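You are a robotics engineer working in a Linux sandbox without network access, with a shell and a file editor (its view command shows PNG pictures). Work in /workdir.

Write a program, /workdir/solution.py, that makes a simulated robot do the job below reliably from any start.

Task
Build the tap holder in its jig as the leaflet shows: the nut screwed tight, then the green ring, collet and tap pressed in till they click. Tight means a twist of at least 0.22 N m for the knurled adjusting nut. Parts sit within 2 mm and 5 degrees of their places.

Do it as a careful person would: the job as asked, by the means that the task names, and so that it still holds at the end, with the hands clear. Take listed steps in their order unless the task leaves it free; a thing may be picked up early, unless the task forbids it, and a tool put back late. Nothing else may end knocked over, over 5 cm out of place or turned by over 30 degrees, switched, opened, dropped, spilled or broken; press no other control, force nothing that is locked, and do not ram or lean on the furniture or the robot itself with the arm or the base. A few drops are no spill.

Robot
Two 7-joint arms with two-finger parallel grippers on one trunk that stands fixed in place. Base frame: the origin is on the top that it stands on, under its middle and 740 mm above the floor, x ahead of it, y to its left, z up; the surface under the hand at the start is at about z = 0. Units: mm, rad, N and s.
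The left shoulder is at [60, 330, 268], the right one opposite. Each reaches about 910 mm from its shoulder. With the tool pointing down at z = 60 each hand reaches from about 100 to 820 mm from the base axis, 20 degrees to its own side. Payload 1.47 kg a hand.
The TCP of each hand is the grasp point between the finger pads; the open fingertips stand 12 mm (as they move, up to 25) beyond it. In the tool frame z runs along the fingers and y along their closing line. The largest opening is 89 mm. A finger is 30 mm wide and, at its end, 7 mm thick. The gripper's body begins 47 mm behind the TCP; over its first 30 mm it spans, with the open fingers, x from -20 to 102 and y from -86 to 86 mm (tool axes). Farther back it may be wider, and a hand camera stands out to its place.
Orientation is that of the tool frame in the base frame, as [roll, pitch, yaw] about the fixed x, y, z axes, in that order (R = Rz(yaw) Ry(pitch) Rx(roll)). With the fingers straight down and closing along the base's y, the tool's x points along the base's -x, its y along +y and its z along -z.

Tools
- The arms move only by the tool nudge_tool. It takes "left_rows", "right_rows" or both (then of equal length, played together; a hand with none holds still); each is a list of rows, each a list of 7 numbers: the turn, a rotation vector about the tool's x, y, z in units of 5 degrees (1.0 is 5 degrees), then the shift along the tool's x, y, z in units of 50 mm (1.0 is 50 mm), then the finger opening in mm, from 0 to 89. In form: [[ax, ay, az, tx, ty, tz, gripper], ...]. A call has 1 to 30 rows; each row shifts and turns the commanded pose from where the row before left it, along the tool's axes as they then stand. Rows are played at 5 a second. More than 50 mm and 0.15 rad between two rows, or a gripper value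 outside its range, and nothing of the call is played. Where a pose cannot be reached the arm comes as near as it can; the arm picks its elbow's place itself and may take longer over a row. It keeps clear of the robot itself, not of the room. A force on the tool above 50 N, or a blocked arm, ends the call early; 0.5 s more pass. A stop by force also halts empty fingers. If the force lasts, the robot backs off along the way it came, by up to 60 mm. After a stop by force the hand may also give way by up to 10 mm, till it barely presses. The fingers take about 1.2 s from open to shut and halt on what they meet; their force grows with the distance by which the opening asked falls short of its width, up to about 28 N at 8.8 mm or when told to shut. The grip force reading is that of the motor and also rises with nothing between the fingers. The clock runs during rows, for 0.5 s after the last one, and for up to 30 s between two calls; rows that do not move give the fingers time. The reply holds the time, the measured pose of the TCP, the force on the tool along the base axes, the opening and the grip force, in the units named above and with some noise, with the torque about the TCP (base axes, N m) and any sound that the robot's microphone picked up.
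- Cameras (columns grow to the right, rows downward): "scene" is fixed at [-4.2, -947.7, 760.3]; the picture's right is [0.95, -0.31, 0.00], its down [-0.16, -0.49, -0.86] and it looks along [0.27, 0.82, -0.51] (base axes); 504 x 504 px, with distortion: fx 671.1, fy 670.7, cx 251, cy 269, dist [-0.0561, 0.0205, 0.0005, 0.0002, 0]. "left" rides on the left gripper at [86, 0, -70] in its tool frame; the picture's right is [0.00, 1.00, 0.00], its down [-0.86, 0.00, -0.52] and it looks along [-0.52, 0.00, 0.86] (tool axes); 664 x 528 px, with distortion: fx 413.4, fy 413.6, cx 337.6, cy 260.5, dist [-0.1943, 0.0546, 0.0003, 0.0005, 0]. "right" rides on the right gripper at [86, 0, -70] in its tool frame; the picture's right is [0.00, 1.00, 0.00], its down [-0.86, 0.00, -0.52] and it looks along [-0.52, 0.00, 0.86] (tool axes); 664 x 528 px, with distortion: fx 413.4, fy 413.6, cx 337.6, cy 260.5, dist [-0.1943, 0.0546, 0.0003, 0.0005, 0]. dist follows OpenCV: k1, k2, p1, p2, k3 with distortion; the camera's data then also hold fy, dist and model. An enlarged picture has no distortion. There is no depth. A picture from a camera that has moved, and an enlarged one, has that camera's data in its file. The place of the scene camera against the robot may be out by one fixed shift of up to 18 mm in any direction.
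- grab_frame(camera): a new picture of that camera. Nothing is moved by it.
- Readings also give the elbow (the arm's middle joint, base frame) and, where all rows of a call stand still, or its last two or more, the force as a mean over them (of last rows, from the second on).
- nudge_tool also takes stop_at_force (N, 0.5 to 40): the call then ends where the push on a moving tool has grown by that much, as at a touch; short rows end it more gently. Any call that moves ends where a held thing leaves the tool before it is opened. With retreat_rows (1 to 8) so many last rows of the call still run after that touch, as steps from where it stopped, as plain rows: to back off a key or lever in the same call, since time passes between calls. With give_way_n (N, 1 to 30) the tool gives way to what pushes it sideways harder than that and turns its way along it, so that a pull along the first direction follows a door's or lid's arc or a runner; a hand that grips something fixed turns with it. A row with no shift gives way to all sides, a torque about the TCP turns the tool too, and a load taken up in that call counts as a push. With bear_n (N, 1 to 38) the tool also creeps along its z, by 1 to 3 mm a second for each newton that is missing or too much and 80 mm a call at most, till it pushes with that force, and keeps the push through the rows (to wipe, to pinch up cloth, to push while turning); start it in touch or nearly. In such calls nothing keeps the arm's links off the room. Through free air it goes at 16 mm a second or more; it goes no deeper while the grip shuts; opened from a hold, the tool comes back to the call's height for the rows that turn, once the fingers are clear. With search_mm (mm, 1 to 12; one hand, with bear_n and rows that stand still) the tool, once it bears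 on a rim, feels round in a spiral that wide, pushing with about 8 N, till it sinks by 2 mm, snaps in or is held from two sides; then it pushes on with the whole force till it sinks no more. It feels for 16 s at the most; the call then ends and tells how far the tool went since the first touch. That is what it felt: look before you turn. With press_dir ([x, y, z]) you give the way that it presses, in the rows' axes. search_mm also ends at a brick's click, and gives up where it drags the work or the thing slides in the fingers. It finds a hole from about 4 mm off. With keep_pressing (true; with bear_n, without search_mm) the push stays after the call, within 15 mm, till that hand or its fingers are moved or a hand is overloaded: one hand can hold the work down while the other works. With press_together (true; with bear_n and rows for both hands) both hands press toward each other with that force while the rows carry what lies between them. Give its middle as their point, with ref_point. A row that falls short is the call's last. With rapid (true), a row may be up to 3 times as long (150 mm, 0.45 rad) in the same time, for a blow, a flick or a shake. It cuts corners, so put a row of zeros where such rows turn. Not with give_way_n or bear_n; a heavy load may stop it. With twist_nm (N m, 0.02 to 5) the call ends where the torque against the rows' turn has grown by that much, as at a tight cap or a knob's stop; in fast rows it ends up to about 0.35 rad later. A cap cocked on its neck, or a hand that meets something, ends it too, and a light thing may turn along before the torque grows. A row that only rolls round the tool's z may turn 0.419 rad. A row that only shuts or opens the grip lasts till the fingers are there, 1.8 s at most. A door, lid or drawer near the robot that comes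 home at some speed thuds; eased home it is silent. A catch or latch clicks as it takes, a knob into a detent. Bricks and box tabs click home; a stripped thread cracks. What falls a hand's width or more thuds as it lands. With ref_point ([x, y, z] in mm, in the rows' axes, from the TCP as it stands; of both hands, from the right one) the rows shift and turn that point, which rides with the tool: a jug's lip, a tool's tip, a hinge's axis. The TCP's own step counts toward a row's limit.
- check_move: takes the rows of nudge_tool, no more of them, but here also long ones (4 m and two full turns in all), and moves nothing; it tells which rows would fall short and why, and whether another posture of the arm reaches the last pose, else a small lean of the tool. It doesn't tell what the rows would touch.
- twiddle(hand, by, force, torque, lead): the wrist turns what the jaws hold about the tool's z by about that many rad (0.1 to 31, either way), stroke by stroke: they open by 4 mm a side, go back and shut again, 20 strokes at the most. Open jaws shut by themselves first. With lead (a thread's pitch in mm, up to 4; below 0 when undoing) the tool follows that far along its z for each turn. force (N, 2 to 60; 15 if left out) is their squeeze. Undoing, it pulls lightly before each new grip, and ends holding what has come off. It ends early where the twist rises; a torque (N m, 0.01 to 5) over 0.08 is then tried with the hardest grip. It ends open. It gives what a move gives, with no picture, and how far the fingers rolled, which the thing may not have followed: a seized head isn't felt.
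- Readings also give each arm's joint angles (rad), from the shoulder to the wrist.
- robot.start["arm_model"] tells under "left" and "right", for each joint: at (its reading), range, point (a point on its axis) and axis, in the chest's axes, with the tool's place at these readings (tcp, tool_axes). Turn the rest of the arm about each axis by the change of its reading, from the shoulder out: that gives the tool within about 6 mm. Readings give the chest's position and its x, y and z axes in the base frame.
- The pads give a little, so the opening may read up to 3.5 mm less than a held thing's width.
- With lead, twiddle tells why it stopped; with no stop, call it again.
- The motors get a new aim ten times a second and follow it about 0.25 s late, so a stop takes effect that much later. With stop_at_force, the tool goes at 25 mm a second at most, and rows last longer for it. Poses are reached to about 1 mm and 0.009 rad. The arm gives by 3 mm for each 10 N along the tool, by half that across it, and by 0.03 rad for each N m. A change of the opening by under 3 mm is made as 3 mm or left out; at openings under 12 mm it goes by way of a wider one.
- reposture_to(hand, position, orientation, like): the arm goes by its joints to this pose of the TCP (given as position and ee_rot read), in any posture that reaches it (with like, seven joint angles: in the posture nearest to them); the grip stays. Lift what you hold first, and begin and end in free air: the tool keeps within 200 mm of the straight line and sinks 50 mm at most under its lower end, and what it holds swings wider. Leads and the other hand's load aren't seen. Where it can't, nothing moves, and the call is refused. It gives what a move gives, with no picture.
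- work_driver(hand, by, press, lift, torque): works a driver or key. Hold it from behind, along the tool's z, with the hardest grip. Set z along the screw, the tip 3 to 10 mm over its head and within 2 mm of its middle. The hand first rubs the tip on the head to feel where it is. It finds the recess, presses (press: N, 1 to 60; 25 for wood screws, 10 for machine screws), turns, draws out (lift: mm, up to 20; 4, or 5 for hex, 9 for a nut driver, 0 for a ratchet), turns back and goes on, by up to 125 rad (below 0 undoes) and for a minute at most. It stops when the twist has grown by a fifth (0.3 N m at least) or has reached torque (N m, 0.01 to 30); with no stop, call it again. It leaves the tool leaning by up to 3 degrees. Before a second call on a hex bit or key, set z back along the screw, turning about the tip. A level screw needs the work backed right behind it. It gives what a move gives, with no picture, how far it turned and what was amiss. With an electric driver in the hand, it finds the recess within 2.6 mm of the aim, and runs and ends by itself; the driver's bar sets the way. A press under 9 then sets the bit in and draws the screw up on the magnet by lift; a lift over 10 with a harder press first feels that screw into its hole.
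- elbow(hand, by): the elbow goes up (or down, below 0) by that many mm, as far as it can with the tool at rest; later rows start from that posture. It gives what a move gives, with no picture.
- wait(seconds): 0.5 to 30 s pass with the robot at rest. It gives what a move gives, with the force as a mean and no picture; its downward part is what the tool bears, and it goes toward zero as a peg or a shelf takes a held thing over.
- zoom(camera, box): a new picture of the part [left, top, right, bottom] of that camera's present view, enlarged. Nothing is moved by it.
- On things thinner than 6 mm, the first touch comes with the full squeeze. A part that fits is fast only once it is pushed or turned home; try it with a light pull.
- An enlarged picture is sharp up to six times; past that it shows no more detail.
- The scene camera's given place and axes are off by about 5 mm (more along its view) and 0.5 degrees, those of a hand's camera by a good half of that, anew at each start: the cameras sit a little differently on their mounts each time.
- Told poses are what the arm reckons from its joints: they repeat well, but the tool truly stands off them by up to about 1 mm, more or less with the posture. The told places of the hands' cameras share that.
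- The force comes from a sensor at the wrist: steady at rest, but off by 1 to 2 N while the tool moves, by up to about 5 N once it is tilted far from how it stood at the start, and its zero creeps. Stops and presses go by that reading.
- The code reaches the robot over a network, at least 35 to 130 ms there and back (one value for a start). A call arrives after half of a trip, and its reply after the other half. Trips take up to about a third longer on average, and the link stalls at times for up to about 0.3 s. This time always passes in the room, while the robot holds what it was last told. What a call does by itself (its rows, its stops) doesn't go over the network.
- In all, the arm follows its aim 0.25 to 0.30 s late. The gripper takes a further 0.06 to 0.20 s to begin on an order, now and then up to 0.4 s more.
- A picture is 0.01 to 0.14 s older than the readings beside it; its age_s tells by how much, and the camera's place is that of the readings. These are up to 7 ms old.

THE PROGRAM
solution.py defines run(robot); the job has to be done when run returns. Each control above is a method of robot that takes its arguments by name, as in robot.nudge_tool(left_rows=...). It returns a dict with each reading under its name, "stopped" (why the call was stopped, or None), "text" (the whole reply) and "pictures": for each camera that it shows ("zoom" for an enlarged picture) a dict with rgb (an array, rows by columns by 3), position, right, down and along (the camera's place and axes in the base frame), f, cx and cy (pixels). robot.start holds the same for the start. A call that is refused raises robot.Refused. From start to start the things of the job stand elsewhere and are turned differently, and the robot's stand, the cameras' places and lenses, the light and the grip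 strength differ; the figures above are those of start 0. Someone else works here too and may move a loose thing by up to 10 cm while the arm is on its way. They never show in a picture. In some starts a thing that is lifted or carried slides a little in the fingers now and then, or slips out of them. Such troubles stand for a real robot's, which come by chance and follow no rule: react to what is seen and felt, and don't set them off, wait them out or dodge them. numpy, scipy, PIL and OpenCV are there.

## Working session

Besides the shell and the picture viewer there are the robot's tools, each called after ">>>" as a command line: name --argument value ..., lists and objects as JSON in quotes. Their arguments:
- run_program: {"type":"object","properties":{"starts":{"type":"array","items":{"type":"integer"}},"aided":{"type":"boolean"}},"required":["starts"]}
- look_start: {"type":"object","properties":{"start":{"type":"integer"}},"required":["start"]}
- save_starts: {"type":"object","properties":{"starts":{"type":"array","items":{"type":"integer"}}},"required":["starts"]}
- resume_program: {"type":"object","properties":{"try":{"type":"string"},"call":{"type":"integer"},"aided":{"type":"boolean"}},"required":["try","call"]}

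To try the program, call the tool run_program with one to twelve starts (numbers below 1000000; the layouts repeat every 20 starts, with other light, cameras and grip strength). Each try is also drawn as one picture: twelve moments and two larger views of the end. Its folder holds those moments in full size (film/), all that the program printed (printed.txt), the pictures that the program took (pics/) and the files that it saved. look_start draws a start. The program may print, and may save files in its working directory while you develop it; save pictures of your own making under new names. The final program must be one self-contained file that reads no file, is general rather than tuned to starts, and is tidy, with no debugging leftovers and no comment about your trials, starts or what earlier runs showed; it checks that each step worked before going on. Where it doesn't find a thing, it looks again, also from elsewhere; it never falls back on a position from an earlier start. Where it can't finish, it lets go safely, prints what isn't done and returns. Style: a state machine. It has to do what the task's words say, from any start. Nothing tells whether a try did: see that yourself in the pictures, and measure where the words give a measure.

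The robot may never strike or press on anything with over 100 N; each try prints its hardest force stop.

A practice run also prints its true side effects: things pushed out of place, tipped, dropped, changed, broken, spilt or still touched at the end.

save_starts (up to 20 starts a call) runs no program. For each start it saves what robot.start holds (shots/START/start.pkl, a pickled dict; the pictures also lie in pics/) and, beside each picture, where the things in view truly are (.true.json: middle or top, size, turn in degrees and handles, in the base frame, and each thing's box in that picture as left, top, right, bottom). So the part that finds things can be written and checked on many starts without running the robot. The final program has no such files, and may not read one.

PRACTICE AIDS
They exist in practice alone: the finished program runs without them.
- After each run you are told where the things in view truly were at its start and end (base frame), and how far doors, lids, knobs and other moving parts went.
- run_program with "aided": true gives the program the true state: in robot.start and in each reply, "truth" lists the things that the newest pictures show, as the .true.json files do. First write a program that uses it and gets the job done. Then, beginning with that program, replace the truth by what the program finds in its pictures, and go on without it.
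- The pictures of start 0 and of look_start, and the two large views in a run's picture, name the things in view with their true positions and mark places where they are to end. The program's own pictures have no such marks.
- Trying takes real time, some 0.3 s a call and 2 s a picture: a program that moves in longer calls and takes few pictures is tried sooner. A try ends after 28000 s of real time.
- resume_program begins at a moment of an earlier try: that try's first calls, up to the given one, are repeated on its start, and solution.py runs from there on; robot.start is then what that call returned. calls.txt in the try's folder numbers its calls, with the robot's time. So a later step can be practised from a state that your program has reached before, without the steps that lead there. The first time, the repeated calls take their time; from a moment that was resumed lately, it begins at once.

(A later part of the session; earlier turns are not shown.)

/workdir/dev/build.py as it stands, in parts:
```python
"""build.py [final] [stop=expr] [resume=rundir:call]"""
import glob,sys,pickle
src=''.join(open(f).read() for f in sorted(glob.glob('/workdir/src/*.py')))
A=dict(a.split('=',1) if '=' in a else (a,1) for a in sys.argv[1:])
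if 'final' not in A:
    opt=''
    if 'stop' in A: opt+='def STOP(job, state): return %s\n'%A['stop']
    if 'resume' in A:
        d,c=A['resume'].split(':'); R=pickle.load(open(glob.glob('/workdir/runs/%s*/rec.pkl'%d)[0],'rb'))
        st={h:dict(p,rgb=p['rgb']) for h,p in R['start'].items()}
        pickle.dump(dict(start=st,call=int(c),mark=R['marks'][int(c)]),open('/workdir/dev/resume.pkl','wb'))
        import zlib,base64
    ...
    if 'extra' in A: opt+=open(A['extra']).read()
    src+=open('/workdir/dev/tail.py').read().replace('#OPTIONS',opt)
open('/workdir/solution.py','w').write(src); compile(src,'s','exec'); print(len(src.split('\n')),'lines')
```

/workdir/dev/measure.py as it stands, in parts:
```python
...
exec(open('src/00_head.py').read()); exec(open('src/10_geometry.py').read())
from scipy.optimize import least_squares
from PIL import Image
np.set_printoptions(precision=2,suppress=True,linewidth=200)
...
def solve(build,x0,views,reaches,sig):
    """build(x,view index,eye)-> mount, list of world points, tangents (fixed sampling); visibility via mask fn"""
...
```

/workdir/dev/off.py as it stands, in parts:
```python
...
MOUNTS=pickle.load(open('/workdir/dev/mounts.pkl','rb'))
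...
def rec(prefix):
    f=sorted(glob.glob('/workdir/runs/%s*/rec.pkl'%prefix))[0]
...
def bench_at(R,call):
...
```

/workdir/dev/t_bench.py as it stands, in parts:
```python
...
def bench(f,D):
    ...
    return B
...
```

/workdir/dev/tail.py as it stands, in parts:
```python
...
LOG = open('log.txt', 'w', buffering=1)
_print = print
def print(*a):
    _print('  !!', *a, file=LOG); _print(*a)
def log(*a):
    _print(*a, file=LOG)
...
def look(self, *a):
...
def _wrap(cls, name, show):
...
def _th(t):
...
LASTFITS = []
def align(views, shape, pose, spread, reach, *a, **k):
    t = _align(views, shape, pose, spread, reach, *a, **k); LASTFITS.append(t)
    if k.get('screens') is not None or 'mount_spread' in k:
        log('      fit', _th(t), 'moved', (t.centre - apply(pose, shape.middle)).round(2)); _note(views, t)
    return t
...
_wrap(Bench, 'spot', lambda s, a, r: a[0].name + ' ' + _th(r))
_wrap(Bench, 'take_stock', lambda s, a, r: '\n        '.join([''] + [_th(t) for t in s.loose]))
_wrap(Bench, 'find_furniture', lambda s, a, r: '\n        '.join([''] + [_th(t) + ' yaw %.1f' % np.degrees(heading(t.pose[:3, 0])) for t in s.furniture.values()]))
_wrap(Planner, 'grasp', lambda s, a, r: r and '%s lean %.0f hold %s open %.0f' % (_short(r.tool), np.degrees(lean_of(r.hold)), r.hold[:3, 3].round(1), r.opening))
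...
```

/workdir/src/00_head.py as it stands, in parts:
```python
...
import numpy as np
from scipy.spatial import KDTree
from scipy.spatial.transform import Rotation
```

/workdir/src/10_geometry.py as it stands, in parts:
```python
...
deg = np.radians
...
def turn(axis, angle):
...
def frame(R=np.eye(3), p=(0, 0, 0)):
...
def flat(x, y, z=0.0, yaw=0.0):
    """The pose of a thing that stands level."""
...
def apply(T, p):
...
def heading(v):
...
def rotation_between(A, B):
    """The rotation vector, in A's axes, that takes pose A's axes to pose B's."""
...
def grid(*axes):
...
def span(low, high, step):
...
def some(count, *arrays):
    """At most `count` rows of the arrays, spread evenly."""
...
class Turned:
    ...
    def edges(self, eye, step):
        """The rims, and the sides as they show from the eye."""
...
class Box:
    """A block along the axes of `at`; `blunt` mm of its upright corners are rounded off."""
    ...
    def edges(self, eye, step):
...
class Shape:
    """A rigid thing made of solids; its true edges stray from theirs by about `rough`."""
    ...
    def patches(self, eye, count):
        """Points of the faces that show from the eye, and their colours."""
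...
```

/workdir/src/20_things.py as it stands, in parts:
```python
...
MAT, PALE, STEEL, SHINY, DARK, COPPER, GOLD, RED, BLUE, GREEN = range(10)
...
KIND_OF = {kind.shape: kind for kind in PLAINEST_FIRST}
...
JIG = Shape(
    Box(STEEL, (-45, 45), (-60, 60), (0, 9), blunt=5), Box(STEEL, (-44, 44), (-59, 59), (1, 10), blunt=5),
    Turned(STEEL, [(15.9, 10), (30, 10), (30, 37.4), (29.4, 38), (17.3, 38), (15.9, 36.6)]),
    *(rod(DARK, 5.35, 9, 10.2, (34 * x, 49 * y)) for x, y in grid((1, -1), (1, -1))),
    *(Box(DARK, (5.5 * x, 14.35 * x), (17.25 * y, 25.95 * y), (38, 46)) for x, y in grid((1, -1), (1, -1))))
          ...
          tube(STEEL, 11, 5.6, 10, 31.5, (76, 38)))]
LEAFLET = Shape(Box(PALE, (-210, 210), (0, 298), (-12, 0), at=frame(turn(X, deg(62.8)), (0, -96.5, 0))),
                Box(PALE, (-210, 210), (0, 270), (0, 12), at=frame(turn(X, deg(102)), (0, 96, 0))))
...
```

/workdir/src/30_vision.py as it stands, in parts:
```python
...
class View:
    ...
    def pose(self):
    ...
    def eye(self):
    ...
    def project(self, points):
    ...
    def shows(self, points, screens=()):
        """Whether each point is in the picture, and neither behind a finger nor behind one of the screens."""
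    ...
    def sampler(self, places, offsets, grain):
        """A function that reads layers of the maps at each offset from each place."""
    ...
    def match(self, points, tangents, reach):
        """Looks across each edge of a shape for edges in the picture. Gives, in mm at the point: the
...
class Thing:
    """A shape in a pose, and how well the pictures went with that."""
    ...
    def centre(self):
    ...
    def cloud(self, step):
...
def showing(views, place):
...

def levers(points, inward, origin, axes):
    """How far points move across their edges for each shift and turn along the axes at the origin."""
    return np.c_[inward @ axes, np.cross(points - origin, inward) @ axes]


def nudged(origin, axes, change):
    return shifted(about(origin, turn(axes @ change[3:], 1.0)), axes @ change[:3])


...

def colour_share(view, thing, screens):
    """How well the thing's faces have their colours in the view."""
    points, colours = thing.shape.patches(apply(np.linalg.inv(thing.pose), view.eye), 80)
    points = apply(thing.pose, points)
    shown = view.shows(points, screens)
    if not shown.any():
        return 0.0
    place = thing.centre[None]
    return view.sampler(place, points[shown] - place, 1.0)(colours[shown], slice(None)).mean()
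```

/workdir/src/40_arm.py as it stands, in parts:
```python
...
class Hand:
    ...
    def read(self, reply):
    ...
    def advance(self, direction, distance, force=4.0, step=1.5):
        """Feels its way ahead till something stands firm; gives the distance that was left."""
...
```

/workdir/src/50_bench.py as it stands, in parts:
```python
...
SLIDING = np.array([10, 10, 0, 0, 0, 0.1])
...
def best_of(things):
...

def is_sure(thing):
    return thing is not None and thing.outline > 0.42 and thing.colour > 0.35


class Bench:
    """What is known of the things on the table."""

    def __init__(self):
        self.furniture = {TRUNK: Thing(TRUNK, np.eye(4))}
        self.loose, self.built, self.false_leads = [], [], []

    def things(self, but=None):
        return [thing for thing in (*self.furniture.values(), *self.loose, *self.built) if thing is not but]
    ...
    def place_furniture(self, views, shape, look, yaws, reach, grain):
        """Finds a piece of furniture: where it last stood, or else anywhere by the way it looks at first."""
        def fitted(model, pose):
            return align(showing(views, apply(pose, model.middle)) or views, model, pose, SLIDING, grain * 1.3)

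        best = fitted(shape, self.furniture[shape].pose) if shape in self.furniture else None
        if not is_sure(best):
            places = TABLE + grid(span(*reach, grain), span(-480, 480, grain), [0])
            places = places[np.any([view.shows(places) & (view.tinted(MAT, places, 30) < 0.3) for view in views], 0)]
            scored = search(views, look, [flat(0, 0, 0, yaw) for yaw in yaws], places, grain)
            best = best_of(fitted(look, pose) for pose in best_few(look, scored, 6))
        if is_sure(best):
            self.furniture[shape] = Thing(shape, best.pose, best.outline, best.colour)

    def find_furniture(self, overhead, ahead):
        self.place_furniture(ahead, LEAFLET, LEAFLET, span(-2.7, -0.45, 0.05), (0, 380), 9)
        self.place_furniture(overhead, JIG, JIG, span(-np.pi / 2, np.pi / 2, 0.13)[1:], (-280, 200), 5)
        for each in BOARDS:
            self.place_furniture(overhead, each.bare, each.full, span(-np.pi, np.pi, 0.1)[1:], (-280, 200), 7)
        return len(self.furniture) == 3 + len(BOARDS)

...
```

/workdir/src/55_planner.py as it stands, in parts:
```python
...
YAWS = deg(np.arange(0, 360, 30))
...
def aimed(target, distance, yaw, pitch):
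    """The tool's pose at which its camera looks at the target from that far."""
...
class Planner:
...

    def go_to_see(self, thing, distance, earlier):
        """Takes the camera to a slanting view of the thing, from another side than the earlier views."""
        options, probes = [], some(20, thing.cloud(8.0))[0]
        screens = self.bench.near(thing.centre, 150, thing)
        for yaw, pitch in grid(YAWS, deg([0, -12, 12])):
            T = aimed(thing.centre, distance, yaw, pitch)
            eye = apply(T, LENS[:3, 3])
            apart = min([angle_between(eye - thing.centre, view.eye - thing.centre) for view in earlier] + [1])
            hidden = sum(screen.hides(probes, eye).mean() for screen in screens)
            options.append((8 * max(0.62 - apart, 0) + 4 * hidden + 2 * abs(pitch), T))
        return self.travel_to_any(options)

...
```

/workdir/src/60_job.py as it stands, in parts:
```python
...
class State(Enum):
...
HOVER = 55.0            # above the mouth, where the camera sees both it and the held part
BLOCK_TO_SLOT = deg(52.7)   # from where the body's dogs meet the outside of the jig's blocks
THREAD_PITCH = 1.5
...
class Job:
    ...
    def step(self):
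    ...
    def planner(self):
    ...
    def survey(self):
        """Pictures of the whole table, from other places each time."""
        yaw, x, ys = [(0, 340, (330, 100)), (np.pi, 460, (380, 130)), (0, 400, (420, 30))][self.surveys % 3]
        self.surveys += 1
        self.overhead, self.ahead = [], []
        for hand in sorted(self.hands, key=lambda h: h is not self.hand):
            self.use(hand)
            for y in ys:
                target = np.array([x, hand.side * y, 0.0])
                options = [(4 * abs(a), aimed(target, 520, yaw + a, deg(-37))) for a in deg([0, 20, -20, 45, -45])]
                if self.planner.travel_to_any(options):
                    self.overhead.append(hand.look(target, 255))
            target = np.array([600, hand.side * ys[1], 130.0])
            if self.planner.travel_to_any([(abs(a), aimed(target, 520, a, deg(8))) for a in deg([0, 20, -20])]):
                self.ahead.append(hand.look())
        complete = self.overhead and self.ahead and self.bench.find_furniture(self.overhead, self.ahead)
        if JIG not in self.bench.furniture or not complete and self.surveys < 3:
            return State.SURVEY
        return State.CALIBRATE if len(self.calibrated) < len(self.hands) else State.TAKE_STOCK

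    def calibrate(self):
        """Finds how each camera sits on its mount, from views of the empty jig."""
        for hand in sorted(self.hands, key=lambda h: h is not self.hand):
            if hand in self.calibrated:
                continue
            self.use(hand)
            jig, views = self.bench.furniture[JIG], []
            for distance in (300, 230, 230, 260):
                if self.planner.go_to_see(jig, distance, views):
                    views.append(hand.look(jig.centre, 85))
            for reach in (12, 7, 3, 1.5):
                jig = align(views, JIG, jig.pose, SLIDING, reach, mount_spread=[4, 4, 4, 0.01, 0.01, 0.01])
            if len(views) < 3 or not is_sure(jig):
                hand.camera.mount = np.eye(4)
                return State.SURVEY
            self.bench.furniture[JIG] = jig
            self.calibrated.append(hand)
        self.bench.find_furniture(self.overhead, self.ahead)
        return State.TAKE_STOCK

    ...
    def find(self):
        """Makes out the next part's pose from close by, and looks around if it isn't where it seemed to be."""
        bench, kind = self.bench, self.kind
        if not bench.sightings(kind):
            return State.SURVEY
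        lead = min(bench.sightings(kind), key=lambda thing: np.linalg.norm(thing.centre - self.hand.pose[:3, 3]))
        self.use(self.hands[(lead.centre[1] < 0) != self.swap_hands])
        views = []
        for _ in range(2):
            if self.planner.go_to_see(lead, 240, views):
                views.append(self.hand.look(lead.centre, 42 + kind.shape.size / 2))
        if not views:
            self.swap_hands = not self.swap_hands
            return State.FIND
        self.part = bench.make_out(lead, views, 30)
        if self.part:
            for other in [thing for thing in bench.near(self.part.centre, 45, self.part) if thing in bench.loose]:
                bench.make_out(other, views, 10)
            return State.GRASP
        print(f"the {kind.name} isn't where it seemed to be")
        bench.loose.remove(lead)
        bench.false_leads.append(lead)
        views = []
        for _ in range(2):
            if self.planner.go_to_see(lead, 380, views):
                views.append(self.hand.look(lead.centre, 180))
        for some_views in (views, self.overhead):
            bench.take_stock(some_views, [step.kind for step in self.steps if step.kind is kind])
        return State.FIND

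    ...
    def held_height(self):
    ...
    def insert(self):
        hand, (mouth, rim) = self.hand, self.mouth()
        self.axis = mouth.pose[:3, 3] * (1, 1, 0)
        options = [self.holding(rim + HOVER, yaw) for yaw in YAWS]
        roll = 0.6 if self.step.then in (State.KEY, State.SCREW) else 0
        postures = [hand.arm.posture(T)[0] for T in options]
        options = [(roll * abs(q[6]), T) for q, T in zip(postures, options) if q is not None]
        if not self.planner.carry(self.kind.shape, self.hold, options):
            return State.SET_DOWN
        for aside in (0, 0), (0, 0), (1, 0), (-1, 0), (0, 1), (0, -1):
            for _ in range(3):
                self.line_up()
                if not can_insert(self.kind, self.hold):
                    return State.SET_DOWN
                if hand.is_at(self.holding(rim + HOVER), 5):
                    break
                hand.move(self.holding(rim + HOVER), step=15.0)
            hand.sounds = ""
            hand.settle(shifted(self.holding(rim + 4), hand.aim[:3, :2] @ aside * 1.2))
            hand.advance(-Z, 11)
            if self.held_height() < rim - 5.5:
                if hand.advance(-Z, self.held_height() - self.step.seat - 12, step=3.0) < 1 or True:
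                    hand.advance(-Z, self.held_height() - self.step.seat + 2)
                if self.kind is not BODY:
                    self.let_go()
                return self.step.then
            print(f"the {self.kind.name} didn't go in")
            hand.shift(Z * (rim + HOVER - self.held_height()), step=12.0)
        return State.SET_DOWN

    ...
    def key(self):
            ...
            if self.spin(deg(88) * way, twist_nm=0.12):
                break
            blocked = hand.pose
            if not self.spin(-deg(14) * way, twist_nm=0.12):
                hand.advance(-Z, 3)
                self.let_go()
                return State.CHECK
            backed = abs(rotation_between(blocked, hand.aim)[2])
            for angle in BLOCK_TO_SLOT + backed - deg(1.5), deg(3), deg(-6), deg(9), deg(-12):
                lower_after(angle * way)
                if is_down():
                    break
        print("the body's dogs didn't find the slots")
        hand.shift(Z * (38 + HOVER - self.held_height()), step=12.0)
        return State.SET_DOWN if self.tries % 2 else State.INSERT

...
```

```bash
cd /workdir && python3 - <<'EOF'
import re
def sub(f,a,b,n=1):
    s=open(f).read(); assert s.count(a)>=1,(f,a); open(f,'w').write(s.replace(a,b) if n==0 else s.replace(a,b,n))
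open('dev/ed.py','w').write('''def sub(f,a,b):
    import glob
    f=glob.glob('/workdir/src/%s*'%f)[0] if f.isdigit() else f
    s=open(f).read(); assert s.count(a)==1,(f,s.count(a),a); open(f,'w').write(s.replace(a,b))
def cut(f,a,z,b):
    """replace from the start of a up to (not including) z"""
    import glob
    f=glob.glob('/workdir/src/%s*'%f)[0] if f.isdigit() else f
    s=open(f).read(); assert s.count(a)==1,(f,s.count(a),a); i=s.index(a); j=s.index(z,i+1) if z else len(s); open(f,'w').write(s[:i]+b+s[j:])
''')
exec(open('dev/ed.py').read())
sub('00',"from scipy.spatial import KDTree","from scipy.optimize import least_squares\nfrom scipy.spatial import KDTree")
cut('20',"LEAFLET = Shape(","TRUNK =","""LEAFLET = Shape(Box(PALE, (-210, 210), (0, 301), (-11, 0), at=frame(turn(X, deg(60.2)), (0, -97.3, 5.5))),
                Box(PALE, (-210, 210), (0, 260), (0, 12), at=frame(turn(X, deg(100)), (0, 96, 0))), rough=1.5)
""")
cut('30',"def align(","def colour_share",'''def align(views, shape, pose, spread, reach, axes=np.eye(3), screens=()):
    """Fits the shape's edges to those in the views. `spread` tells how far the pose may be out, in three
    shifts and three turns along the axes."""
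    thing, total = Thing(shape, pose), np.zeros(6)
    for stage in (1.0, 0.6, 0.3):
        parts, outlines = [], []
        for view in views:
            points, tangents = shape.edges(apply(np.linalg.inv(thing.pose), view.eye), 300)
            points, tangents = apply(thing.pose, points), tangents @ thing.pose[:3, :3].T
            shown = view.shows(points, screens)
            outlines.append(max(shown.sum(), 0.6 * len(shown)))
            if shown.sum() > 10:
                inward, gaps, strengths, grain = view.match(points[shown], tangents[shown], reach * stage)
                levers = np.c_[inward @ axes, np.cross(points[shown] - thing.centre, inward) @ axes]
                fine = np.maximum(0.7 * grain, shape.rough + 0.09 * (len(views) > 1))
                parts.append((levers * spread, gaps, strengths, fine))
        if not parts:
            return thing
        rows, gaps, strengths, fine = map(np.concatenate, zip(*parts))
        change = np.zeros(6)
        for share in np.linspace(0.6, 0.25 if stage > 0.5 else 0.0, 6):
            width = np.maximum(reach * stage * share, fine)
            pull = strengths * np.exp(-0.5 * ((gaps - (rows @ change)[:, None]) / width[:, None]) ** 2)
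            weight = pull.sum(1) / (pull.sum(1) + 0.25) / width ** 2 / 4
            wanted = (pull * gaps).sum(1) / (pull.sum(1) + 1e-9)
            change = np.linalg.solve(rows.T @ (rows * weight[:, None]) + np.eye(6),
                                     rows.T @ (weight * wanted) - total)
        total += change
        pull = strengths * np.exp(-0.5 * ((gaps - (rows @ change)[:, None]) / (1.5 * fine[:, None])) ** 2)
        thing = Thing(shape, nudged(thing.centre, axes, change * spread) @ thing.pose,
                      pull.max(1).sum() / sum(outlines))
    thing.colour = np.mean([colour_share(view, thing, screens) for view in views])
    return thing


''')
cut('30',"def levers(","def nudged","")
cut('30',"def colour_share",None,'''def colour_share(view, thing, screens):
    """How well the thing's faces have their colours in the view."""
    points, colours = thing.shape.patches(apply(np.linalg.inv(thing.pose), view.eye), 80)
    points = apply(thing.pose, points)
    shown = view.shows(points, screens)
    if not shown.any():
        return 0.0
    place = thing.centre[None]
    return view.sampler(place, points[shown] - place, 1.0)(colours[shown], slice(None)).mean()


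def is_sure(thing):
    return thing is not None and thing.outline > 0.42 and thing.colour > 0.35


def fit_mount(views, thing):
    """Sets the camera's mount so that its views agree on where a level thing stands; gives the thing."""
    probes, seen = some(12, thing.shape.cloud(10.0))[0], {}
    for view in views:
        fit = align([view], thing.shape, thing.pose, [8, 8, 4, 0.01, 0.01, 0.05], 12)
        fit = align([view], thing.shape, fit.pose, [2, 2, 3, 0.01, 0.01, 0.02], 3)
        if is_sure(fit):
            seen[view] = view.project(apply(fit.pose, probes))
    if len(seen) < 4:
        return None

    def placed(change):
        views[0].camera.mount = nudged(np.zeros(3), np.eye(3), change[:6] * np.repeat([2.5, 0.005], 3))
        return Thing(thing.shape, thing.pose @ flat(*change[6:8], 0, change[8]))

    def misfit(change):
        points = apply(placed(change).pose, probes)
        return np.r_[change[:6], np.ravel([(view.project(points) - pixels) / view.f / 0.006
                                           for view, pixels in seen.items()])]

    return placed(least_squares(misfit, np.zeros(9), loss="soft_l1").x)
''')
cut('50',"def is_sure","class Bench","")
cut('50',"        def fitted(model, pose):","        best = fitted(shape, self","""        def fitted(model, pose):
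            return best_of(align([view], model, pose, SLIDING, grain * 1.3)
                           for view in showing(views, apply(pose, model.middle)) or views)

""")
sub('50',"""        self.place_furniture(overhead, JIG, JIG, span(-np.pi / 2, np.pi / 2, 0.13)[1:], (-280, 200), 5)
""","""        if JIG not in self.furniture:
            self.place_furniture(overhead, JIG, JIG, span(-np.pi / 2, np.pi / 2, 0.13)[1:], (-280, 200), 5)
""")
sub('55',"def go_to_see(self, thing, distance, earlier):","def go_to_see(self, thing, distance, earlier, best_pitch=0):")
sub('55',"grid(YAWS, deg([0, -12, 12]))","grid(YAWS, best_pitch + deg([0, -12, 12]))")
sub('55',"4 * hidden + 2 * abs(pitch), T","4 * hidden + 2 * abs(pitch - best_pitch), T")
cut('60',"            jig, views = self.bench.furniture[JIG], []","            self.calibrated.append","""            jig, views = self.bench.furniture[JIG], []
            for distance, pitch in (380, 12), (190, 0), (190, -20), (260, 20), (190, 0):
                if self.planner.go_to_see(jig, distance, views, deg(pitch)):
                    views.append(hand.look(jig.centre, 85))
            views += [view for view in showing(self.overhead, jig.centre) if view.camera is hand.camera]
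            jig = fit_mount(views, jig)
            if jig is None:
                del self.bench.furniture[JIG]
                return State.SURVEY
            self.bench.furniture[JIG] = jig
""")
sub('60',"aimed(target, 520, yaw + a, deg(-37))","aimed(target, 532, yaw + a, deg(-37))")
sub('60',"self.hands[(lead.centre[1] < 0) != self.swap_hands]","self.hands[int(lead.centre[1] < 0) ^ self.swap_hands]")
sub('dev/tail.py',"if k.get('screens') is not None or 'mount_spread' in k:","if k.get('screens') is not None or JOB.now.startswith('CALIB') and shape is JIG and reach == 3:")
EOF
cat > dev/t.py <<'EOF'
exec(open('/workdir/dev/off.py').read())
R,V,cams=rec('018'); b,S=bench_at(R,95)
for h in cams: cams[h].mount=np.eye(4)
b2=Bench(); b2.find_furniture([V[i] for i in (0,1,3,4)],[V[2],V[5]])
for t in b2.furniture.values(): print(t.centre,t.outline,t.colour)
for h,vs in (('left',(0,1,9,10,12,13,14,15)),('right',(3,4,6,7,16,17,18,19))):
    j=fit_mount(showing([V[i] for i in vs],b2.furniture[JIG].centre),b2.furniture[JIG])
    for m in cams[h].mount,MOUNTS['/workdir/runs/017_start41/data.pkl',h]: print(h,j.centre,np.degrees(heading(j.pose[:3,0])),m[:3,3],np.degrees(rotation_between(np.eye(4),m)))
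EOF
python3 dev/t.py
```

```text
[  0.   0. 350.] 0.0 0.0
[613.16  -6.23 133.35] 0.8164183098932615 0.7689646
[348.28 -51.48  23.  ] 0.7895087509249894 0.8847349
[304.2  150.82  12.5 ] 0.8457410651510672 0.8435873
[ 366.5  -234.34   15.75] 0.8533850807485281 0.8348112
left [349.46 -50.63  23.  ] -0.07649561157717659 [-2.27  0.93  0.33] [-0.03  0.26 -0.04]
left [349.46 -50.63  23.  ] -0.07649561157717659 [-3.96  1.19 -0.13] [-0.08  0.52 -0.06]
right [349.31 -50.42  23.  ] -0.04535013577290018 [ 1.66 -2.25 -0.62] [-0.02  0.1   0.03]
right [349.31 -50.42  23.  ] -0.04535013577290018 [ 0.52 -3.82 -0.84] [-0.3   0.31 -0.03]
```

```bash
cd /workdir && python3 dev/build.py stop="len(job.steps)<=9 or job.tries>5"
```

```text
1798 lines
```

>>> run_program --starts '[41]' --aided true

```text
start 41: the program ran to its end; ended at 359 s after 238 calls; force stops 0; side effects: none; picture: runs/019_start41/film.png
truly, at the start (base frame, mm): holder body middle [217.0, -25.0, 48.0], turned -139.0 degrees; friction disc middle [329.0, 234.0, 22.0], turned -79.0 degrees; drive ring middle [269.0, 145.0, 25.0], turned -79.0 degrees; friction disc middle [254.0, 219.0, 22.0], turned -79.0 degrees; pressure plate middle [327.0, -231.0, 23.0], turned -89.0 degrees; wave spring middle [343.0, 159.0, 23.0], turned -79.0 degrees; wave spring middle [328.0, -307.0, 23.0], turned -89.0 degrees; slip washer middle [358.0, 85.0, 22.0], turned -79.0 degrees; knurled adjusting nut middle [326.0, -156.0, 26.0], turned -89.0 degrees; size ring middle [352.0, -403.0, 5.0], turned -80.0 degrees; machine tap middle [404.0, -306.0, 53.0], turned -89.0 degrees; leaflet middle [616.0, -5.0, 133.0], turned -90.0 degrees; ring board middle [306.0, 152.0, 13.0], turned -79.0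 degrees; tap box middle [670.0, -470.0, 11.0], turned -86.0 degrees; fittings board middle [365.0, -231.0, 16.0], turned -89.0 degrees; tap box middle [715.0, -480.0, 11.0], turned -93.0 degrees
truly, at the end (base frame, mm): holder body middle [350.0, -50.0, 63.0], turned -90.0 degrees; friction disc middle [350.0, -51.0, 55.0], turned -79.0 degrees; drive ring middle [350.0, -51.0, 62.0], turned -79.0 degrees; friction disc middle [254.0, 219.0, 22.0], turned -79.0 degrees; pressure plate middle [327.0, -231.0, 23.0], turned -89.0 degrees; wave spring middle [343.0, 159.0, 23.0], turned -79.0 degrees; wave spring middle [328.0, -307.0, 23.0], turned -89.0 degrees; slip washer middle [358.0, 85.0, 22.0], turned -79.0 degrees; knurled adjusting nut middle [326.0, -156.0, 26.0], turned -89.0 degrees; size ring middle [352.0, -403.0, 5.0], turned -80.0 degrees; tap collet middle [204.0, -352.0, 11.0], turned 116.0 degrees; machine tap middle [404.0, -306.0, 53.0], turned -89.0 degrees; fittings board middle [365.0, -231.0, 16.0], turned -89.0 degrees; ring board middle [306.0, 152.0, 13.0], turned -79.0 degrees; leaflet middle [616.0, -5.0, 133.0], turned -90.0 degrees
the holder body isn't where it seemed to be
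the holder body is home (-0.1 mm)
the friction disc is home (-0.3 mm)
the drive ring is home (-0.3 mm)
```

```bash
cd /workdir && cut -c1-170 runs/019_start41/log.txt | sed -n '/== TAKE_STOCK/,/== FIND friction/p' | grep -v "look "; tail -1 runs/019_start41/log.txt; grep "^==" runs/019_start41/log.txt
```

```text
== TAKE_STOCK holder body call 65 clock 110 tries 1 real 98 cpu 24
    spot holder body holder body [216.4 -25.9  49.4] ax[-0.  0.  1.] (0.74 0.75) t4.8
    spot green ring green ring [ 351.3 -403.     4.9] ax[0.02 0.02 1.  ] (0.87 0.99) t2.6
    spot collet collet [ 208.8 -349.5   10.4] ax[-0.92 -0.33  0.22] (0.00 0.00) t3.8
    take_stock 
        slip washer [356.9  83.6  20.8] ax[0. 0. 1.] (0.90 0.85)
        wave spring [342.4 158.3  21.4] ax[0. 0. 1.] (0.86 0.85)
        wave spring [ 327.7 -307.7   21.9] ax[-0.  0.  1.] (0.81 0.83)
        friction disc [327.8 233.   21.4] ax[ 0.01 -0.01  1.  ] (0.86 0.90)
        friction disc [253.1 218.5  21.6] ax[ 0.01 -0.    1.  ] (0.87 0.86)
        pressure plate [ 326.5 -231.9   23.3] ax[-0.01 -0.02  1.  ] (0.87 0.82)
        tap [ 403.7 -306.4   52.3] ax[ 0.   -0.01  1.  ] (0.64 0.67)
        adjusting nut [ 325.7 -156.3   26.1] ax[-0.03 -0.02  1.  ] (0.76 0.67)
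        drive ring [267.2 143.9  23.7] ax[-0.01  0.01  1.  ] (0.51 1.00)
        holder body [216.4 -25.9  49.4] ax[-0.  0.  1.] (0.74 0.75)
        green ring [ 351.3 -403.     4.9] ax[0.02 0.02 1.  ] (0.87 0.99)
        collet [ 208.8 -349.5   10.4] ax[-0.92 -0.33  0.22] (0.00 0.00) t11.6
== FIND holder body call 65 clock 110 tries 2 real 110 cpu 36
    #66 125s l nudge n3 [333.2 -77.3 200.4] r[  0.  -11.7  60. ] w88.9 F [ 0.1  0.2 -0.9] Tz -0.01 q7 -0.9   
    #67 128s l repos n0 [148.1 680.1 400.6] r[   0.3   -0.1 -134.6] w88.9 F [ 0.  -0.2 -0.7] Tz -0.01 q7 -0.4   
    #68 129s l nudge n1 [150.4 679.8 400.3] r[   0.    -0.  -135.1] w88.9 F [-0.1  0.1 -0.4] Tz -0.01 q7 -0.4   
    #69 132s r repos n0 [248.8  -6.6 200. ] r[   0.1   -0.2 -150. ] w88.9 F [-0.3  0.4  0. ] Tz 0.0 q7 0.4   
    #71 133s r nudge n1 [249.4  -7.5 184.6] r[   0.    -0.2 -150.1] w88.9 F [-0.8  0.2  0.2] Tz 0.0 q7 0.4   
    #73 134s r nudge n1 [248.8  -6.9 200.2] r[   0.    -0.1 -150.1] w88.9 F [-0.7  0.2  0.3] Tz 0.0 q7 0.4   
    #74 136s r repos n0 [197.7   7.1 199.5] r[  0.3  -0.2 -60. ] w88.9 F [-0.8 -0.1  0.3] Tz 0.0 q7 -1.0   
    #76 137s r nudge n1 [197.6   6.6 185.1] r[ -0.1  -0.1 -60.1] w88.9 F [-0.9  0.1  0. ] Tz 0.0 q7 -1.0   
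      fit holder body [200.5  15.3  24. ] ax[-0.04 -0.97 -0.24] (0.21 0.47) moved [ 0.19  0.26 -0.14]
    make_out None t1.5
  !! the holder body isn't where it seemed to be
    #78 140s r nudge n1 [197.7   6.9 199.9] r[ -0.1  -0.1 -60.1] w88.9 F [-0.7  0.3  0.1] Tz -0.01 q7 -1.0   
    #79 141s r repos n0 [216.6  84.8 304.7] r[ -0.2   0.  -90.1] w88.9 F [-0.5  0.2  0.1] Tz 0.0 q7 -0.4   
    #81 144s r repos n0 [326.2 -26.4 304.9] r[ -0.1   0.  180. ] w88.9 F [-0.6  0.3 -0.1] Tz 0.0 q7 0.8   
    spot holder body holder body [196.6  41.2  48.4] ax[0.01 0.   1.  ] (0.75 0.78) t3.0
    take_stock 
        slip washer [356.9  83.6  20.8] ax[0. 0. 1.] (0.90 0.85)
        wave spring [342.4 158.3  21.4] ax[0. 0. 1.] (0.86 0.85)
        wave spring [ 327.7 -307.7   21.9] ax[-0.  0.  1.] (0.81 0.83)
        friction disc [327.8 233.   21.4] ax[ 0.01 -0.01  1.  ] (0.86 0.90)
        friction disc [253.1 218.5  21.6] ax[ 0.01 -0.    1.  ] (0.87 0.86)
        pressure plate [ 326.5 -231.9   23.3] ax[-0.01 -0.02  1.  ] (0.87 0.82)
        tap [ 403.7 -306.4   52.3] ax[ 0.   -0.01  1.  ] (0.64 0.67)
        adjusting nut [ 325.7 -156.3   26.1] ax[-0.03 -0.02  1.  ] (0.76 0.67)
        drive ring [267.2 143.9  23.7] ax[-0.01  0.01  1.  ] (0.51 1.00)
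        green ring [ 351.3 -403.     4.9] ax[0.02 0.02 1.  ] (0.87 0.99)
        collet [ 208.8 -349.5   10.4] ax[-0.92 -0.33  0.22] (0.00 0.00)
        holder body [196.6  41.2  48.4] ax[0.01 0.   1.  ] (0.75 0.78) t3.0
    take_stock 
        slip washer [356.9  83.6  20.8] ax[0. 0. 1.] (0.90 0.85)
        wave spring [342.4 158.3  21.4] ax[0. 0. 1.] (0.86 0.85)
        wave spring [ 327.7 -307.7   21.9] ax[-0.  0.  1.] (0.81 0.83)
        friction disc [327.8 233.   21.4] ax[ 0.01 -0.01  1.  ] (0.86 0.90)
        friction disc [253.1 218.5  21.6] ax[ 0.01 -0.    1.  ] (0.87 0.86)
        pressure plate [ 326.5 -231.9   23.3] ax[-0.01 -0.02  1.  ] (0.87 0.82)
        tap [ 403.7 -306.4   52.3] ax[ 0.   -0.01  1.  ] (0.64 0.67)
        adjusting nut [ 325.7 -156.3   26.1] ax[-0.03 -0.02  1.  ] (0.76 0.67)
        drive ring [267.2 143.9  23.7] ax[-0.01  0.01  1.  ] (0.51 1.00)
        green ring [ 351.3 -403.     4.9] ax[0.02 0.02 1.  ] (0.87 0.99)
        collet [ 208.8 -349.5   10.4] ax[-0.92 -0.33  0.22] (0.00 0.00)
        holder body [196.6  41.2  48.4] ax[0.01 0.   1.  ] (0.75 0.78) t0.0
== FIND holder body call 82 clock 144 tries 3 real 137 cpu 41
    #83 150s r repos n0 [ 151.  -680.1  400. ] r[ -0.1   0.1 135.1] w88.9 F [-0.8  0.1  0. ] Tz 0.0 q7 -0.4   
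    #84 153s l repos n0 [228.5  22.5 200.7] r[ -0.    0.1 149.9] w88.9 F [-0.7  0.1 -0.1] Tz -0.01 q7 0.4   
    #86 154s l nudge n1 [230.   22.6 184.5] r[  0.1   0.1 149.9] w88.9 F [-0.2  0.2 -0.3] Tz -0.02 q7 0.4   
    #88 155s l nudge n1 [229.9  22.7 200.1] r[  0.1   0.1 150. ] w88.9 F [-0.3  0.1 -0.5] Tz -0.01 q7 0.4   
    #89 158s l repos n0 [177.5   8.4 199.8] r[ 0.1 -0.2 59.9] w88.9 F [-0.1  0.2 -0.3] Tz 0.0 q7 -1.0   
    #91 159s l nudge n1 [177.5   8.7 184.1] r[ 0.1 -0.2 60. ] w88.9 F [-0.1  0.  -0.3] Tz -0.01 q7 -1.0   
      fit holder body [197.   41.4  48.5] ax[0. 0. 1.] (0.79 0.74) moved [ 0.   -0.    0.01]
    make_out holder body [197.   41.4  48.5] ax[0. 0. 1.] (0.79 0.74) t1.8
== GRASP holder body call 92 clock 159 tries 3 real 149 cpu 43
    grasp [197.   41.4  92.9] r[ 0.  0. 90.] lean 0 hold [ 0.   0.  92.4] open 39 t0.2
    #93 162s l nudge n1 [177.6   8.8 200.4] r[-0.  -0.2 60. ] w88.9 F [-0.3  0.  -0.4] Tz -0.01 q7 -1.0   
    #94 163s l repos n0 [197.4  42.1 200.7] r[ 0.1  0.  89.9] w88.9 F [-0.2 -0.1 -0.3] Tz -0.01 q7 -0.6   
    #96 164s l nudge n1 [196.8  41.6 161.5] r[ 0.2 -0.1 90. ] w88.9 F [-0.1  0.  -0.4] Tz -0.01 q7 -0.6   
    #98 166s l nudge n1 [196.9  41.7 161.5] r[ 0.1  0.  90. ] w39.2 F [-0.2  0.1 -0.2] Tz -0.01 q7 -0.6   
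      fit holder body [197.   41.4  48. ] ax[0. 0. 1.] (0.80 0.84) moved [ 0.    0.   -0.42]
    #100 167s l nudge n3 [197.   41.8 129.2] r[ 0.2 -0.1 90. ] w39.2 F [-0.2 -0.3 -0.1] Tz -0.01 q7 -0.6   
    #101 168s l nudge n1 [197.   41.8 129.5] r[ 0.1  0.  90. ] w39.2 F [-0.2  0.1 -0.2] Tz 0.0 q7 -0.6   
    #102 169s l nudge n1 [197.3  40.8 129.7] r[ 0.1  0.  90. ] w39.2 F [-0.4  0.2 -0.3] Tz -0.01 q7 -0.5   
    #103 170s l nudge n1 [197.1  41.8 129.6] r[ 0.1  0.  90. ] w39.2 F [-0.3  0.1 -0.3] Tz -0.01 q7 -0.6   
    #104 171s l nudge n1 [197.1  41.8 129.5] r[ 0.1  0.  90. ] w39.2 F [-0.4  0.2 -0.2] Tz 0.0 q7 -0.6   
    #105 173s l nudge n8 [197.1  41.2  97.8] r[ 0.2 -0.1 90. ] w39.2 F [-0.2  0.1 -0.2] Tz -0.02 q7 -0.5 {'stop_at_force': 6.0}  
    #106 174s l nudge n4 [196.9  41.3  92.7] r[ 0.1  0.  90. ] w39.2 F [ 0.1  0.  -0.3] Tz -0.01 q7 -0.5 {'stop_at_force': 4.0}  
    #107 176s l nudge n1 [197.   41.1  92.9] r[ 0.1  0.  90. ] w22.8 F [ 0.3 -0.1 -0.1] Tz -0.01 q7 -0.5   
    #108 177s l nudge n4 [197.   41.7 147.4] r[ 0.1  0.  90. ] w22.8 F [-0.2  0.1 -3.4] Tz -0.02 q7 -0.6   
== INSERT holder body call 108 clock 177 tries 3 real 164 cpu 44
    #110 180s l nudge n9 [350.4 -49.8 185.7] r[  0.1   0.1 120. ] w22.8 F [-0.3  0.2 -3.4] Tz -0.01 q7 -0.1   
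    carry True t0.0
    hold [-0.52  0.14 92.37] [-0.    0.01 -1.  ] was [-0.33  0.   92.85] [ 0.  0. -1.] [0.85 0.8  0.25 0.28]
      fit size120 [349.5 -50.5  23. ] ax[-0.  0.  1.] (0.69 0.79) moved [ 0.1  -0.39  0.01]
    #112 182s l nudge n4 [350.7 -50.4 134.6] r[  0.6   0.  119.9] w22.8 F [-0.3 -0.1 -3.3] Tz -0.01 q7 -0.1   
    #113 184s l nudge n8 [350.7 -50.2 123.3] r[  0.6  -0.1 119.9] w22.8 F [ 0.   0.1 -3.3] Tz -0.01 q7 -0.1 {'stop_at_force': 4.0}  
    #114 186s l nudge n2 [350.6 -50.3 119.1] r[  0.6  -0.1 119.9] w22.8 F [-0.2  0.2 -3.4] Tz -0.02 q7 -0.1 {'stop_at_force': 4.0}  
    #115 188s l nudge n10 [350.7 -50.3 114.7] r[  0.7  -0.1 119.9] w22.8 F [-0.1  0.1 -2.7] Tz -0.01 q7 -0.1 {'stop_at_force': 4.0} stopped in row 6 (left hand): the forc
    #116 189s l nudge n7 [350.8 -50.4 114.7] r[  0.7   0.  119.9] w22.8 F [-0.1  0.3 -2.5] Tz 0.0 q7 -0.1 {'stop_at_force': 4.0} stopped in row 3 (left hand): the force o
== KEY holder body call 116 clock 189 tries 3 real 181 cpu 44
    #117 190s l nudge n1 [350.6 -50.2 119. ] r[  0.6  -0.1 119.9] w22.8 F [-0.1  0.2 -3.4] Tz -0.01 q7 -0.1   
    #118 192s l nudge n10 [349.6 -51.5 119.5] r[ 0.5 -0.1 60. ] w22.8 F [ 0.1  0.  -3.2] Tz -0.01 q7 -1.1   
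    #119 195s l nudge n10 [349.9 -51.3 107.6] r[ 0.5 -0.1 60.1] w22.8 F [ 0.3  0.1 -2.8] Tz -0.01 q7 -1.1 {'stop_at_force': 4.0} stopped in row 10 (left hand): the force 
    #120 196s l nudge n2 [349.8 -51.2 107.6] r[ 0.5 -0.1 60.1] w22.8 F [ 0.2  0.  -2.7] Tz -0.01 q7 -1.1 {'stop_at_force': 4.0} stopped in row 2 (left hand): the force on
    #121 197s l nudge n1 [349.4 -51.4 108.7] r[ 0.5 -0.1 60. ] w22.8 F [ 0.1  0.1 -3.5] Tz -0.02 q7 -1.1   
    #122 202s l nudge n30 [349.6 -51.4 108.8] r[ 0.5 -0.1 90. ] w22.8 F [ 0.   0.2 -3.3] Tz -0.02 q7 -0.6 {'twist_nm': 0.12} stopped in row 21 (left hand): the torque gre
    #123 204s l nudge n9 [349.3 -51.2 109. ] r[ 0.5 -0.1 76.1] w22.8 F [ 0.   0.1 -3.5] Tz -0.02 q7 -0.8 {'twist_nm': 0.12}  
    #124 206s l nudge n2 [350.  -51.8 119.4] r[ 0.5 -0.1 76.1] w22.8 F [-0.1  0.3 -3.5] Tz -0.02 q7 -0.8   
    #125 208s l nudge n10 [350.3 -50.7 119.3] r[  0.3  -0.2 141.2] w22.8 F [ 0.4  0.  -3.4] Tz -0.01 q7 0.3   
    #126 210s l nudge n10 [350.8 -51.1 111.6] r[  0.4  -0.1 141.1] w22.8 F [ 0.4  0.  -2.8] Tz 0.0 q7 0.3 {'stop_at_force': 4.0} stopped in row 8 (left hand): the force o
    #127 212s l nudge n5 [350.8 -51.1 111.6] r[  0.4  -0.2 141.1] w22.8 F [ 0.4  0.  -2.9] Tz 0.0 q7 0.3 {'stop_at_force': 4.0} stopped in row 3 (left hand): the force on
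    #128 213s l nudge n2 [351.  -51.3 119.2] r[  0.3  -0.2 141.1] w22.8 F [ 0.2  0.3 -3.6] Tz -0.03 q7 0.3   
    #129 214s l nudge n1 [350.8 -51.2 119.4] r[  0.4  -0.2 143.8] w22.8 F [ 0.   0.3 -3.7] Tz -0.01 q7 0.3   
    #130 216s l nudge n10 [350.7 -51.1 107.8] r[  0.4  -0.2 144.3] w22.8 F [ 0.   0.1 -2.7] Tz -0.02 q7 0.3 {'stop_at_force': 4.0} stopped in row 10 (left hand): the forc
    #131 218s l nudge n2 [350.7 -51.1 107.8] r[  0.4  -0.2 144.3] w22.8 F [ 0.1  0.2 -2.8] Tz -0.02 q7 0.3 {'stop_at_force': 4.0} stopped in row 2 (left hand): the force 
    #132 218s l nudge n1 [350.6 -50.9 108.8] r[  0.4  -0.2 144.3] w22.8 F [ 0.1  0.2 -3.3] Tz -0.02 q7 0.3   
    #133 220s l nudge n30 [350.7 -50.9 108.9] r[  0.3  -0.2 145.1] w22.8 F [ 0.   0.  -3.5] Tz -0.01 q7 0.3 {'twist_nm': 0.12} stopped in row 3 (left hand): the torque gr
    #134 221s l nudge n9 [350.7 -50.9 108.9] r[  0.1  -0.1 143.4] w22.8 F [ 0.   0.2 -3.3] Tz 0.0 q7 0.3 {'twist_nm': 0.12} stopped in row 3 (left hand): the torque grew 
    #135 222s l nudge n2 [350.8 -51.  107.5] r[  0.1  -0.1 143.4] w22.8 F [ 0.1  0.2 -2.8] Tz -0.01 q7 0.3 {'stop_at_force': 4.0} stopped in row 2 (left hand): the force 
    #136 223s l nudge n2 [350.7 -51.  107.5] r[  0.3  -0.1 143.4] w22.8 F [ 0.2  0.2 -2.9] Tz 0.0 q7 0.3 {'stop_at_force': 4.0} stopped in row 2 (left hand): the force on
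    #137 225s l nudge n1 [350.8 -51.1 107.5] r[  0.1  -0.1 143.4] w37.4 F [ 0.   0.2 -0.3] Tz -0.01 q7 0.3   
    #138 226s l nudge n5 [350.6 -50.3 153.4] r[  0.1  -0.1 143.4] w37.4 F [ 0.1  0.3 -0.7] Tz -0.01 q7 0.3   
== CHECK holder body call 138 clock 226 tries 3 real 229 cpu 45
    #139 227s l nudge n2 [349.  -50.4 150. ] r[  0.1  -0.1 143.4] w37.4 F [ 0.   0.2 -0.4] Tz -0.01 q7 0.3   
    #140 229s l nudge n1 [349.4 -50.3 150. ] r[  0.    0.  143.4] w0.0 F [-0.1  0.2 -0.6] Tz 0.0 q7 0.3   
    #141 230s l nudge n1 [349.4 -50.3 150.1] r[  0.    0.  143.4] w0.0 F [ 0.   0.2 -0.5] Tz -0.01 q7 0.3   
    #142 231s l nudge n3 [349.7 -50.4 140. ] r[  0.   -0.1 143.4] w0.0 F [-0.1  0.2 -0.4] Tz -0.01 q7 0.3 {'stop_at_force': 4.0}  
    #143 233s l nudge n10 [349.8 -50.3 135.5] r[  0.    0.  143.4] w0.0 F [-0.1  0.3  0. ] Tz 0.0 q7 0.3 {'stop_at_force': 4.0} stopped in row 9 (left hand): the force on
    #144 235s l nudge n5 [349.8 -50.3 135.5] r[  0.    0.  143.4] w0.0 F [-0.3  0.3  0.1] Tz -0.01 q7 0.3 {'stop_at_force': 4.0} stopped in row 3 (left hand): the force o
    #145 236s l nudge n2 [350.  -50.4 156.1] r[  0.    0.  143.4] w0.0 F [-0.1  0.1 -0.7] Tz -0.02 q7 0.3   
  !! the holder body is home (-0.1 mm)
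== FIND friction disc call 145 clock 236 tries 1 real 237 cpu 45
mounts [(array([-2.54,  1.21,  0.22]), array([-0.01,  0.28, -0.04])), (array([ 0.68, -2.61,  0.14]), array([-0.1 ,  0.22, -0.01]))]
== SURVEY holder body call 0 clock 0 tries 1 real 0 cpu 0
== CALIBRATE holder body call 21 clock 38 tries 1 real 44 cpu 17
== TAKE_STOCK holder body call 65 clock 110 tries 1 real 98 cpu 24
== FIND holder body call 65 clock 110 tries 2 real 110 cpu 36
== FIND holder body call 82 clock 144 tries 3 real 137 cpu 41
== GRASP holder body call 92 clock 159 tries 3 real 149 cpu 43
== INSERT holder body call 108 clock 177 tries 3 real 164 cpu 44
== KEY holder body call 116 clock 189 tries 3 real 181 cpu 44
== CHECK holder body call 138 clock 226 tries 3 real 229 cpu 45
== FIND friction disc call 145 clock 236 tries 1 real 237 cpu 45
== GRASP friction disc call 156 clock 247 tries 1 real 247 cpu 46
== INSERT friction disc call 172 clock 267 tries 1 real 267 cpu 48
== CHECK friction disc call 186 clock 288 tries 1 real 301 cpu 49
== FIND drive ring call 193 clock 301 tries 1 real 312 cpu 49
== GRASP drive ring call 204 clock 312 tries 1 real 321 cpu 50
== INSERT drive ring call 216 clock 326 tries 1 real 332 cpu 51
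== CHECK drive ring call 229 clock 345 tries 1 real 354 cpu 51
== FIND friction disc call 238 clock 359 tries 1 real 367 cpu 51
```

```bash
cd /workdir && python3 - <<'EOF'
exec(open('dev/ed.py').read())
sub('60',"BLOCK_TO_SLOT = deg(52.7) ","BLOCK_TO_SLOT = deg(54.0) ")
sub('60',"BLOCK_TO_SLOT + backed - deg(1.5), deg(3), deg(-6), deg(9), deg(-12)","BLOCK_TO_SLOT + backed, deg(-2.5), deg(5), deg(-7.5), deg(10)")
sub('60',"""                if hand.advance(-Z, self.held_height() - self.step.seat - 12, step=3.0) < 1 or True:
                    hand.advance(-Z, self.held_height() - self.step.seat + 2)
""","""                if self.held_height() > self.step.seat + 18:
                    hand.advance(-Z, self.held_height() - self.step.seat - 12, step=3.0)
                hand.advance(-Z, self.held_height() - self.step.seat + 2)
""")
sub('dev/tail.py',"_wrap(Bench, 'take_stock', lambda s, a, r: '\\n        '.join([''] + [_th(t) for t in s.loose]))","_wrap(Bench, 'take_stock', lambda s, a, r: '; '.join(_th(t) for t in s.loose if KIND_OF[t.shape] in a[1] and (t.outline < .6 or len(set(a[1])) == 1)))")
sub('dev/tail.py',"    _print('  !!', *a, file=LOG); _print(*a)","    _print('  !!', *a, file=LOG)\n    if 'is home' not in a[0]: _print(*a)")
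EOF
python3 dev/build.py stop="job.tries>5"
```

```text
1800 lines
```

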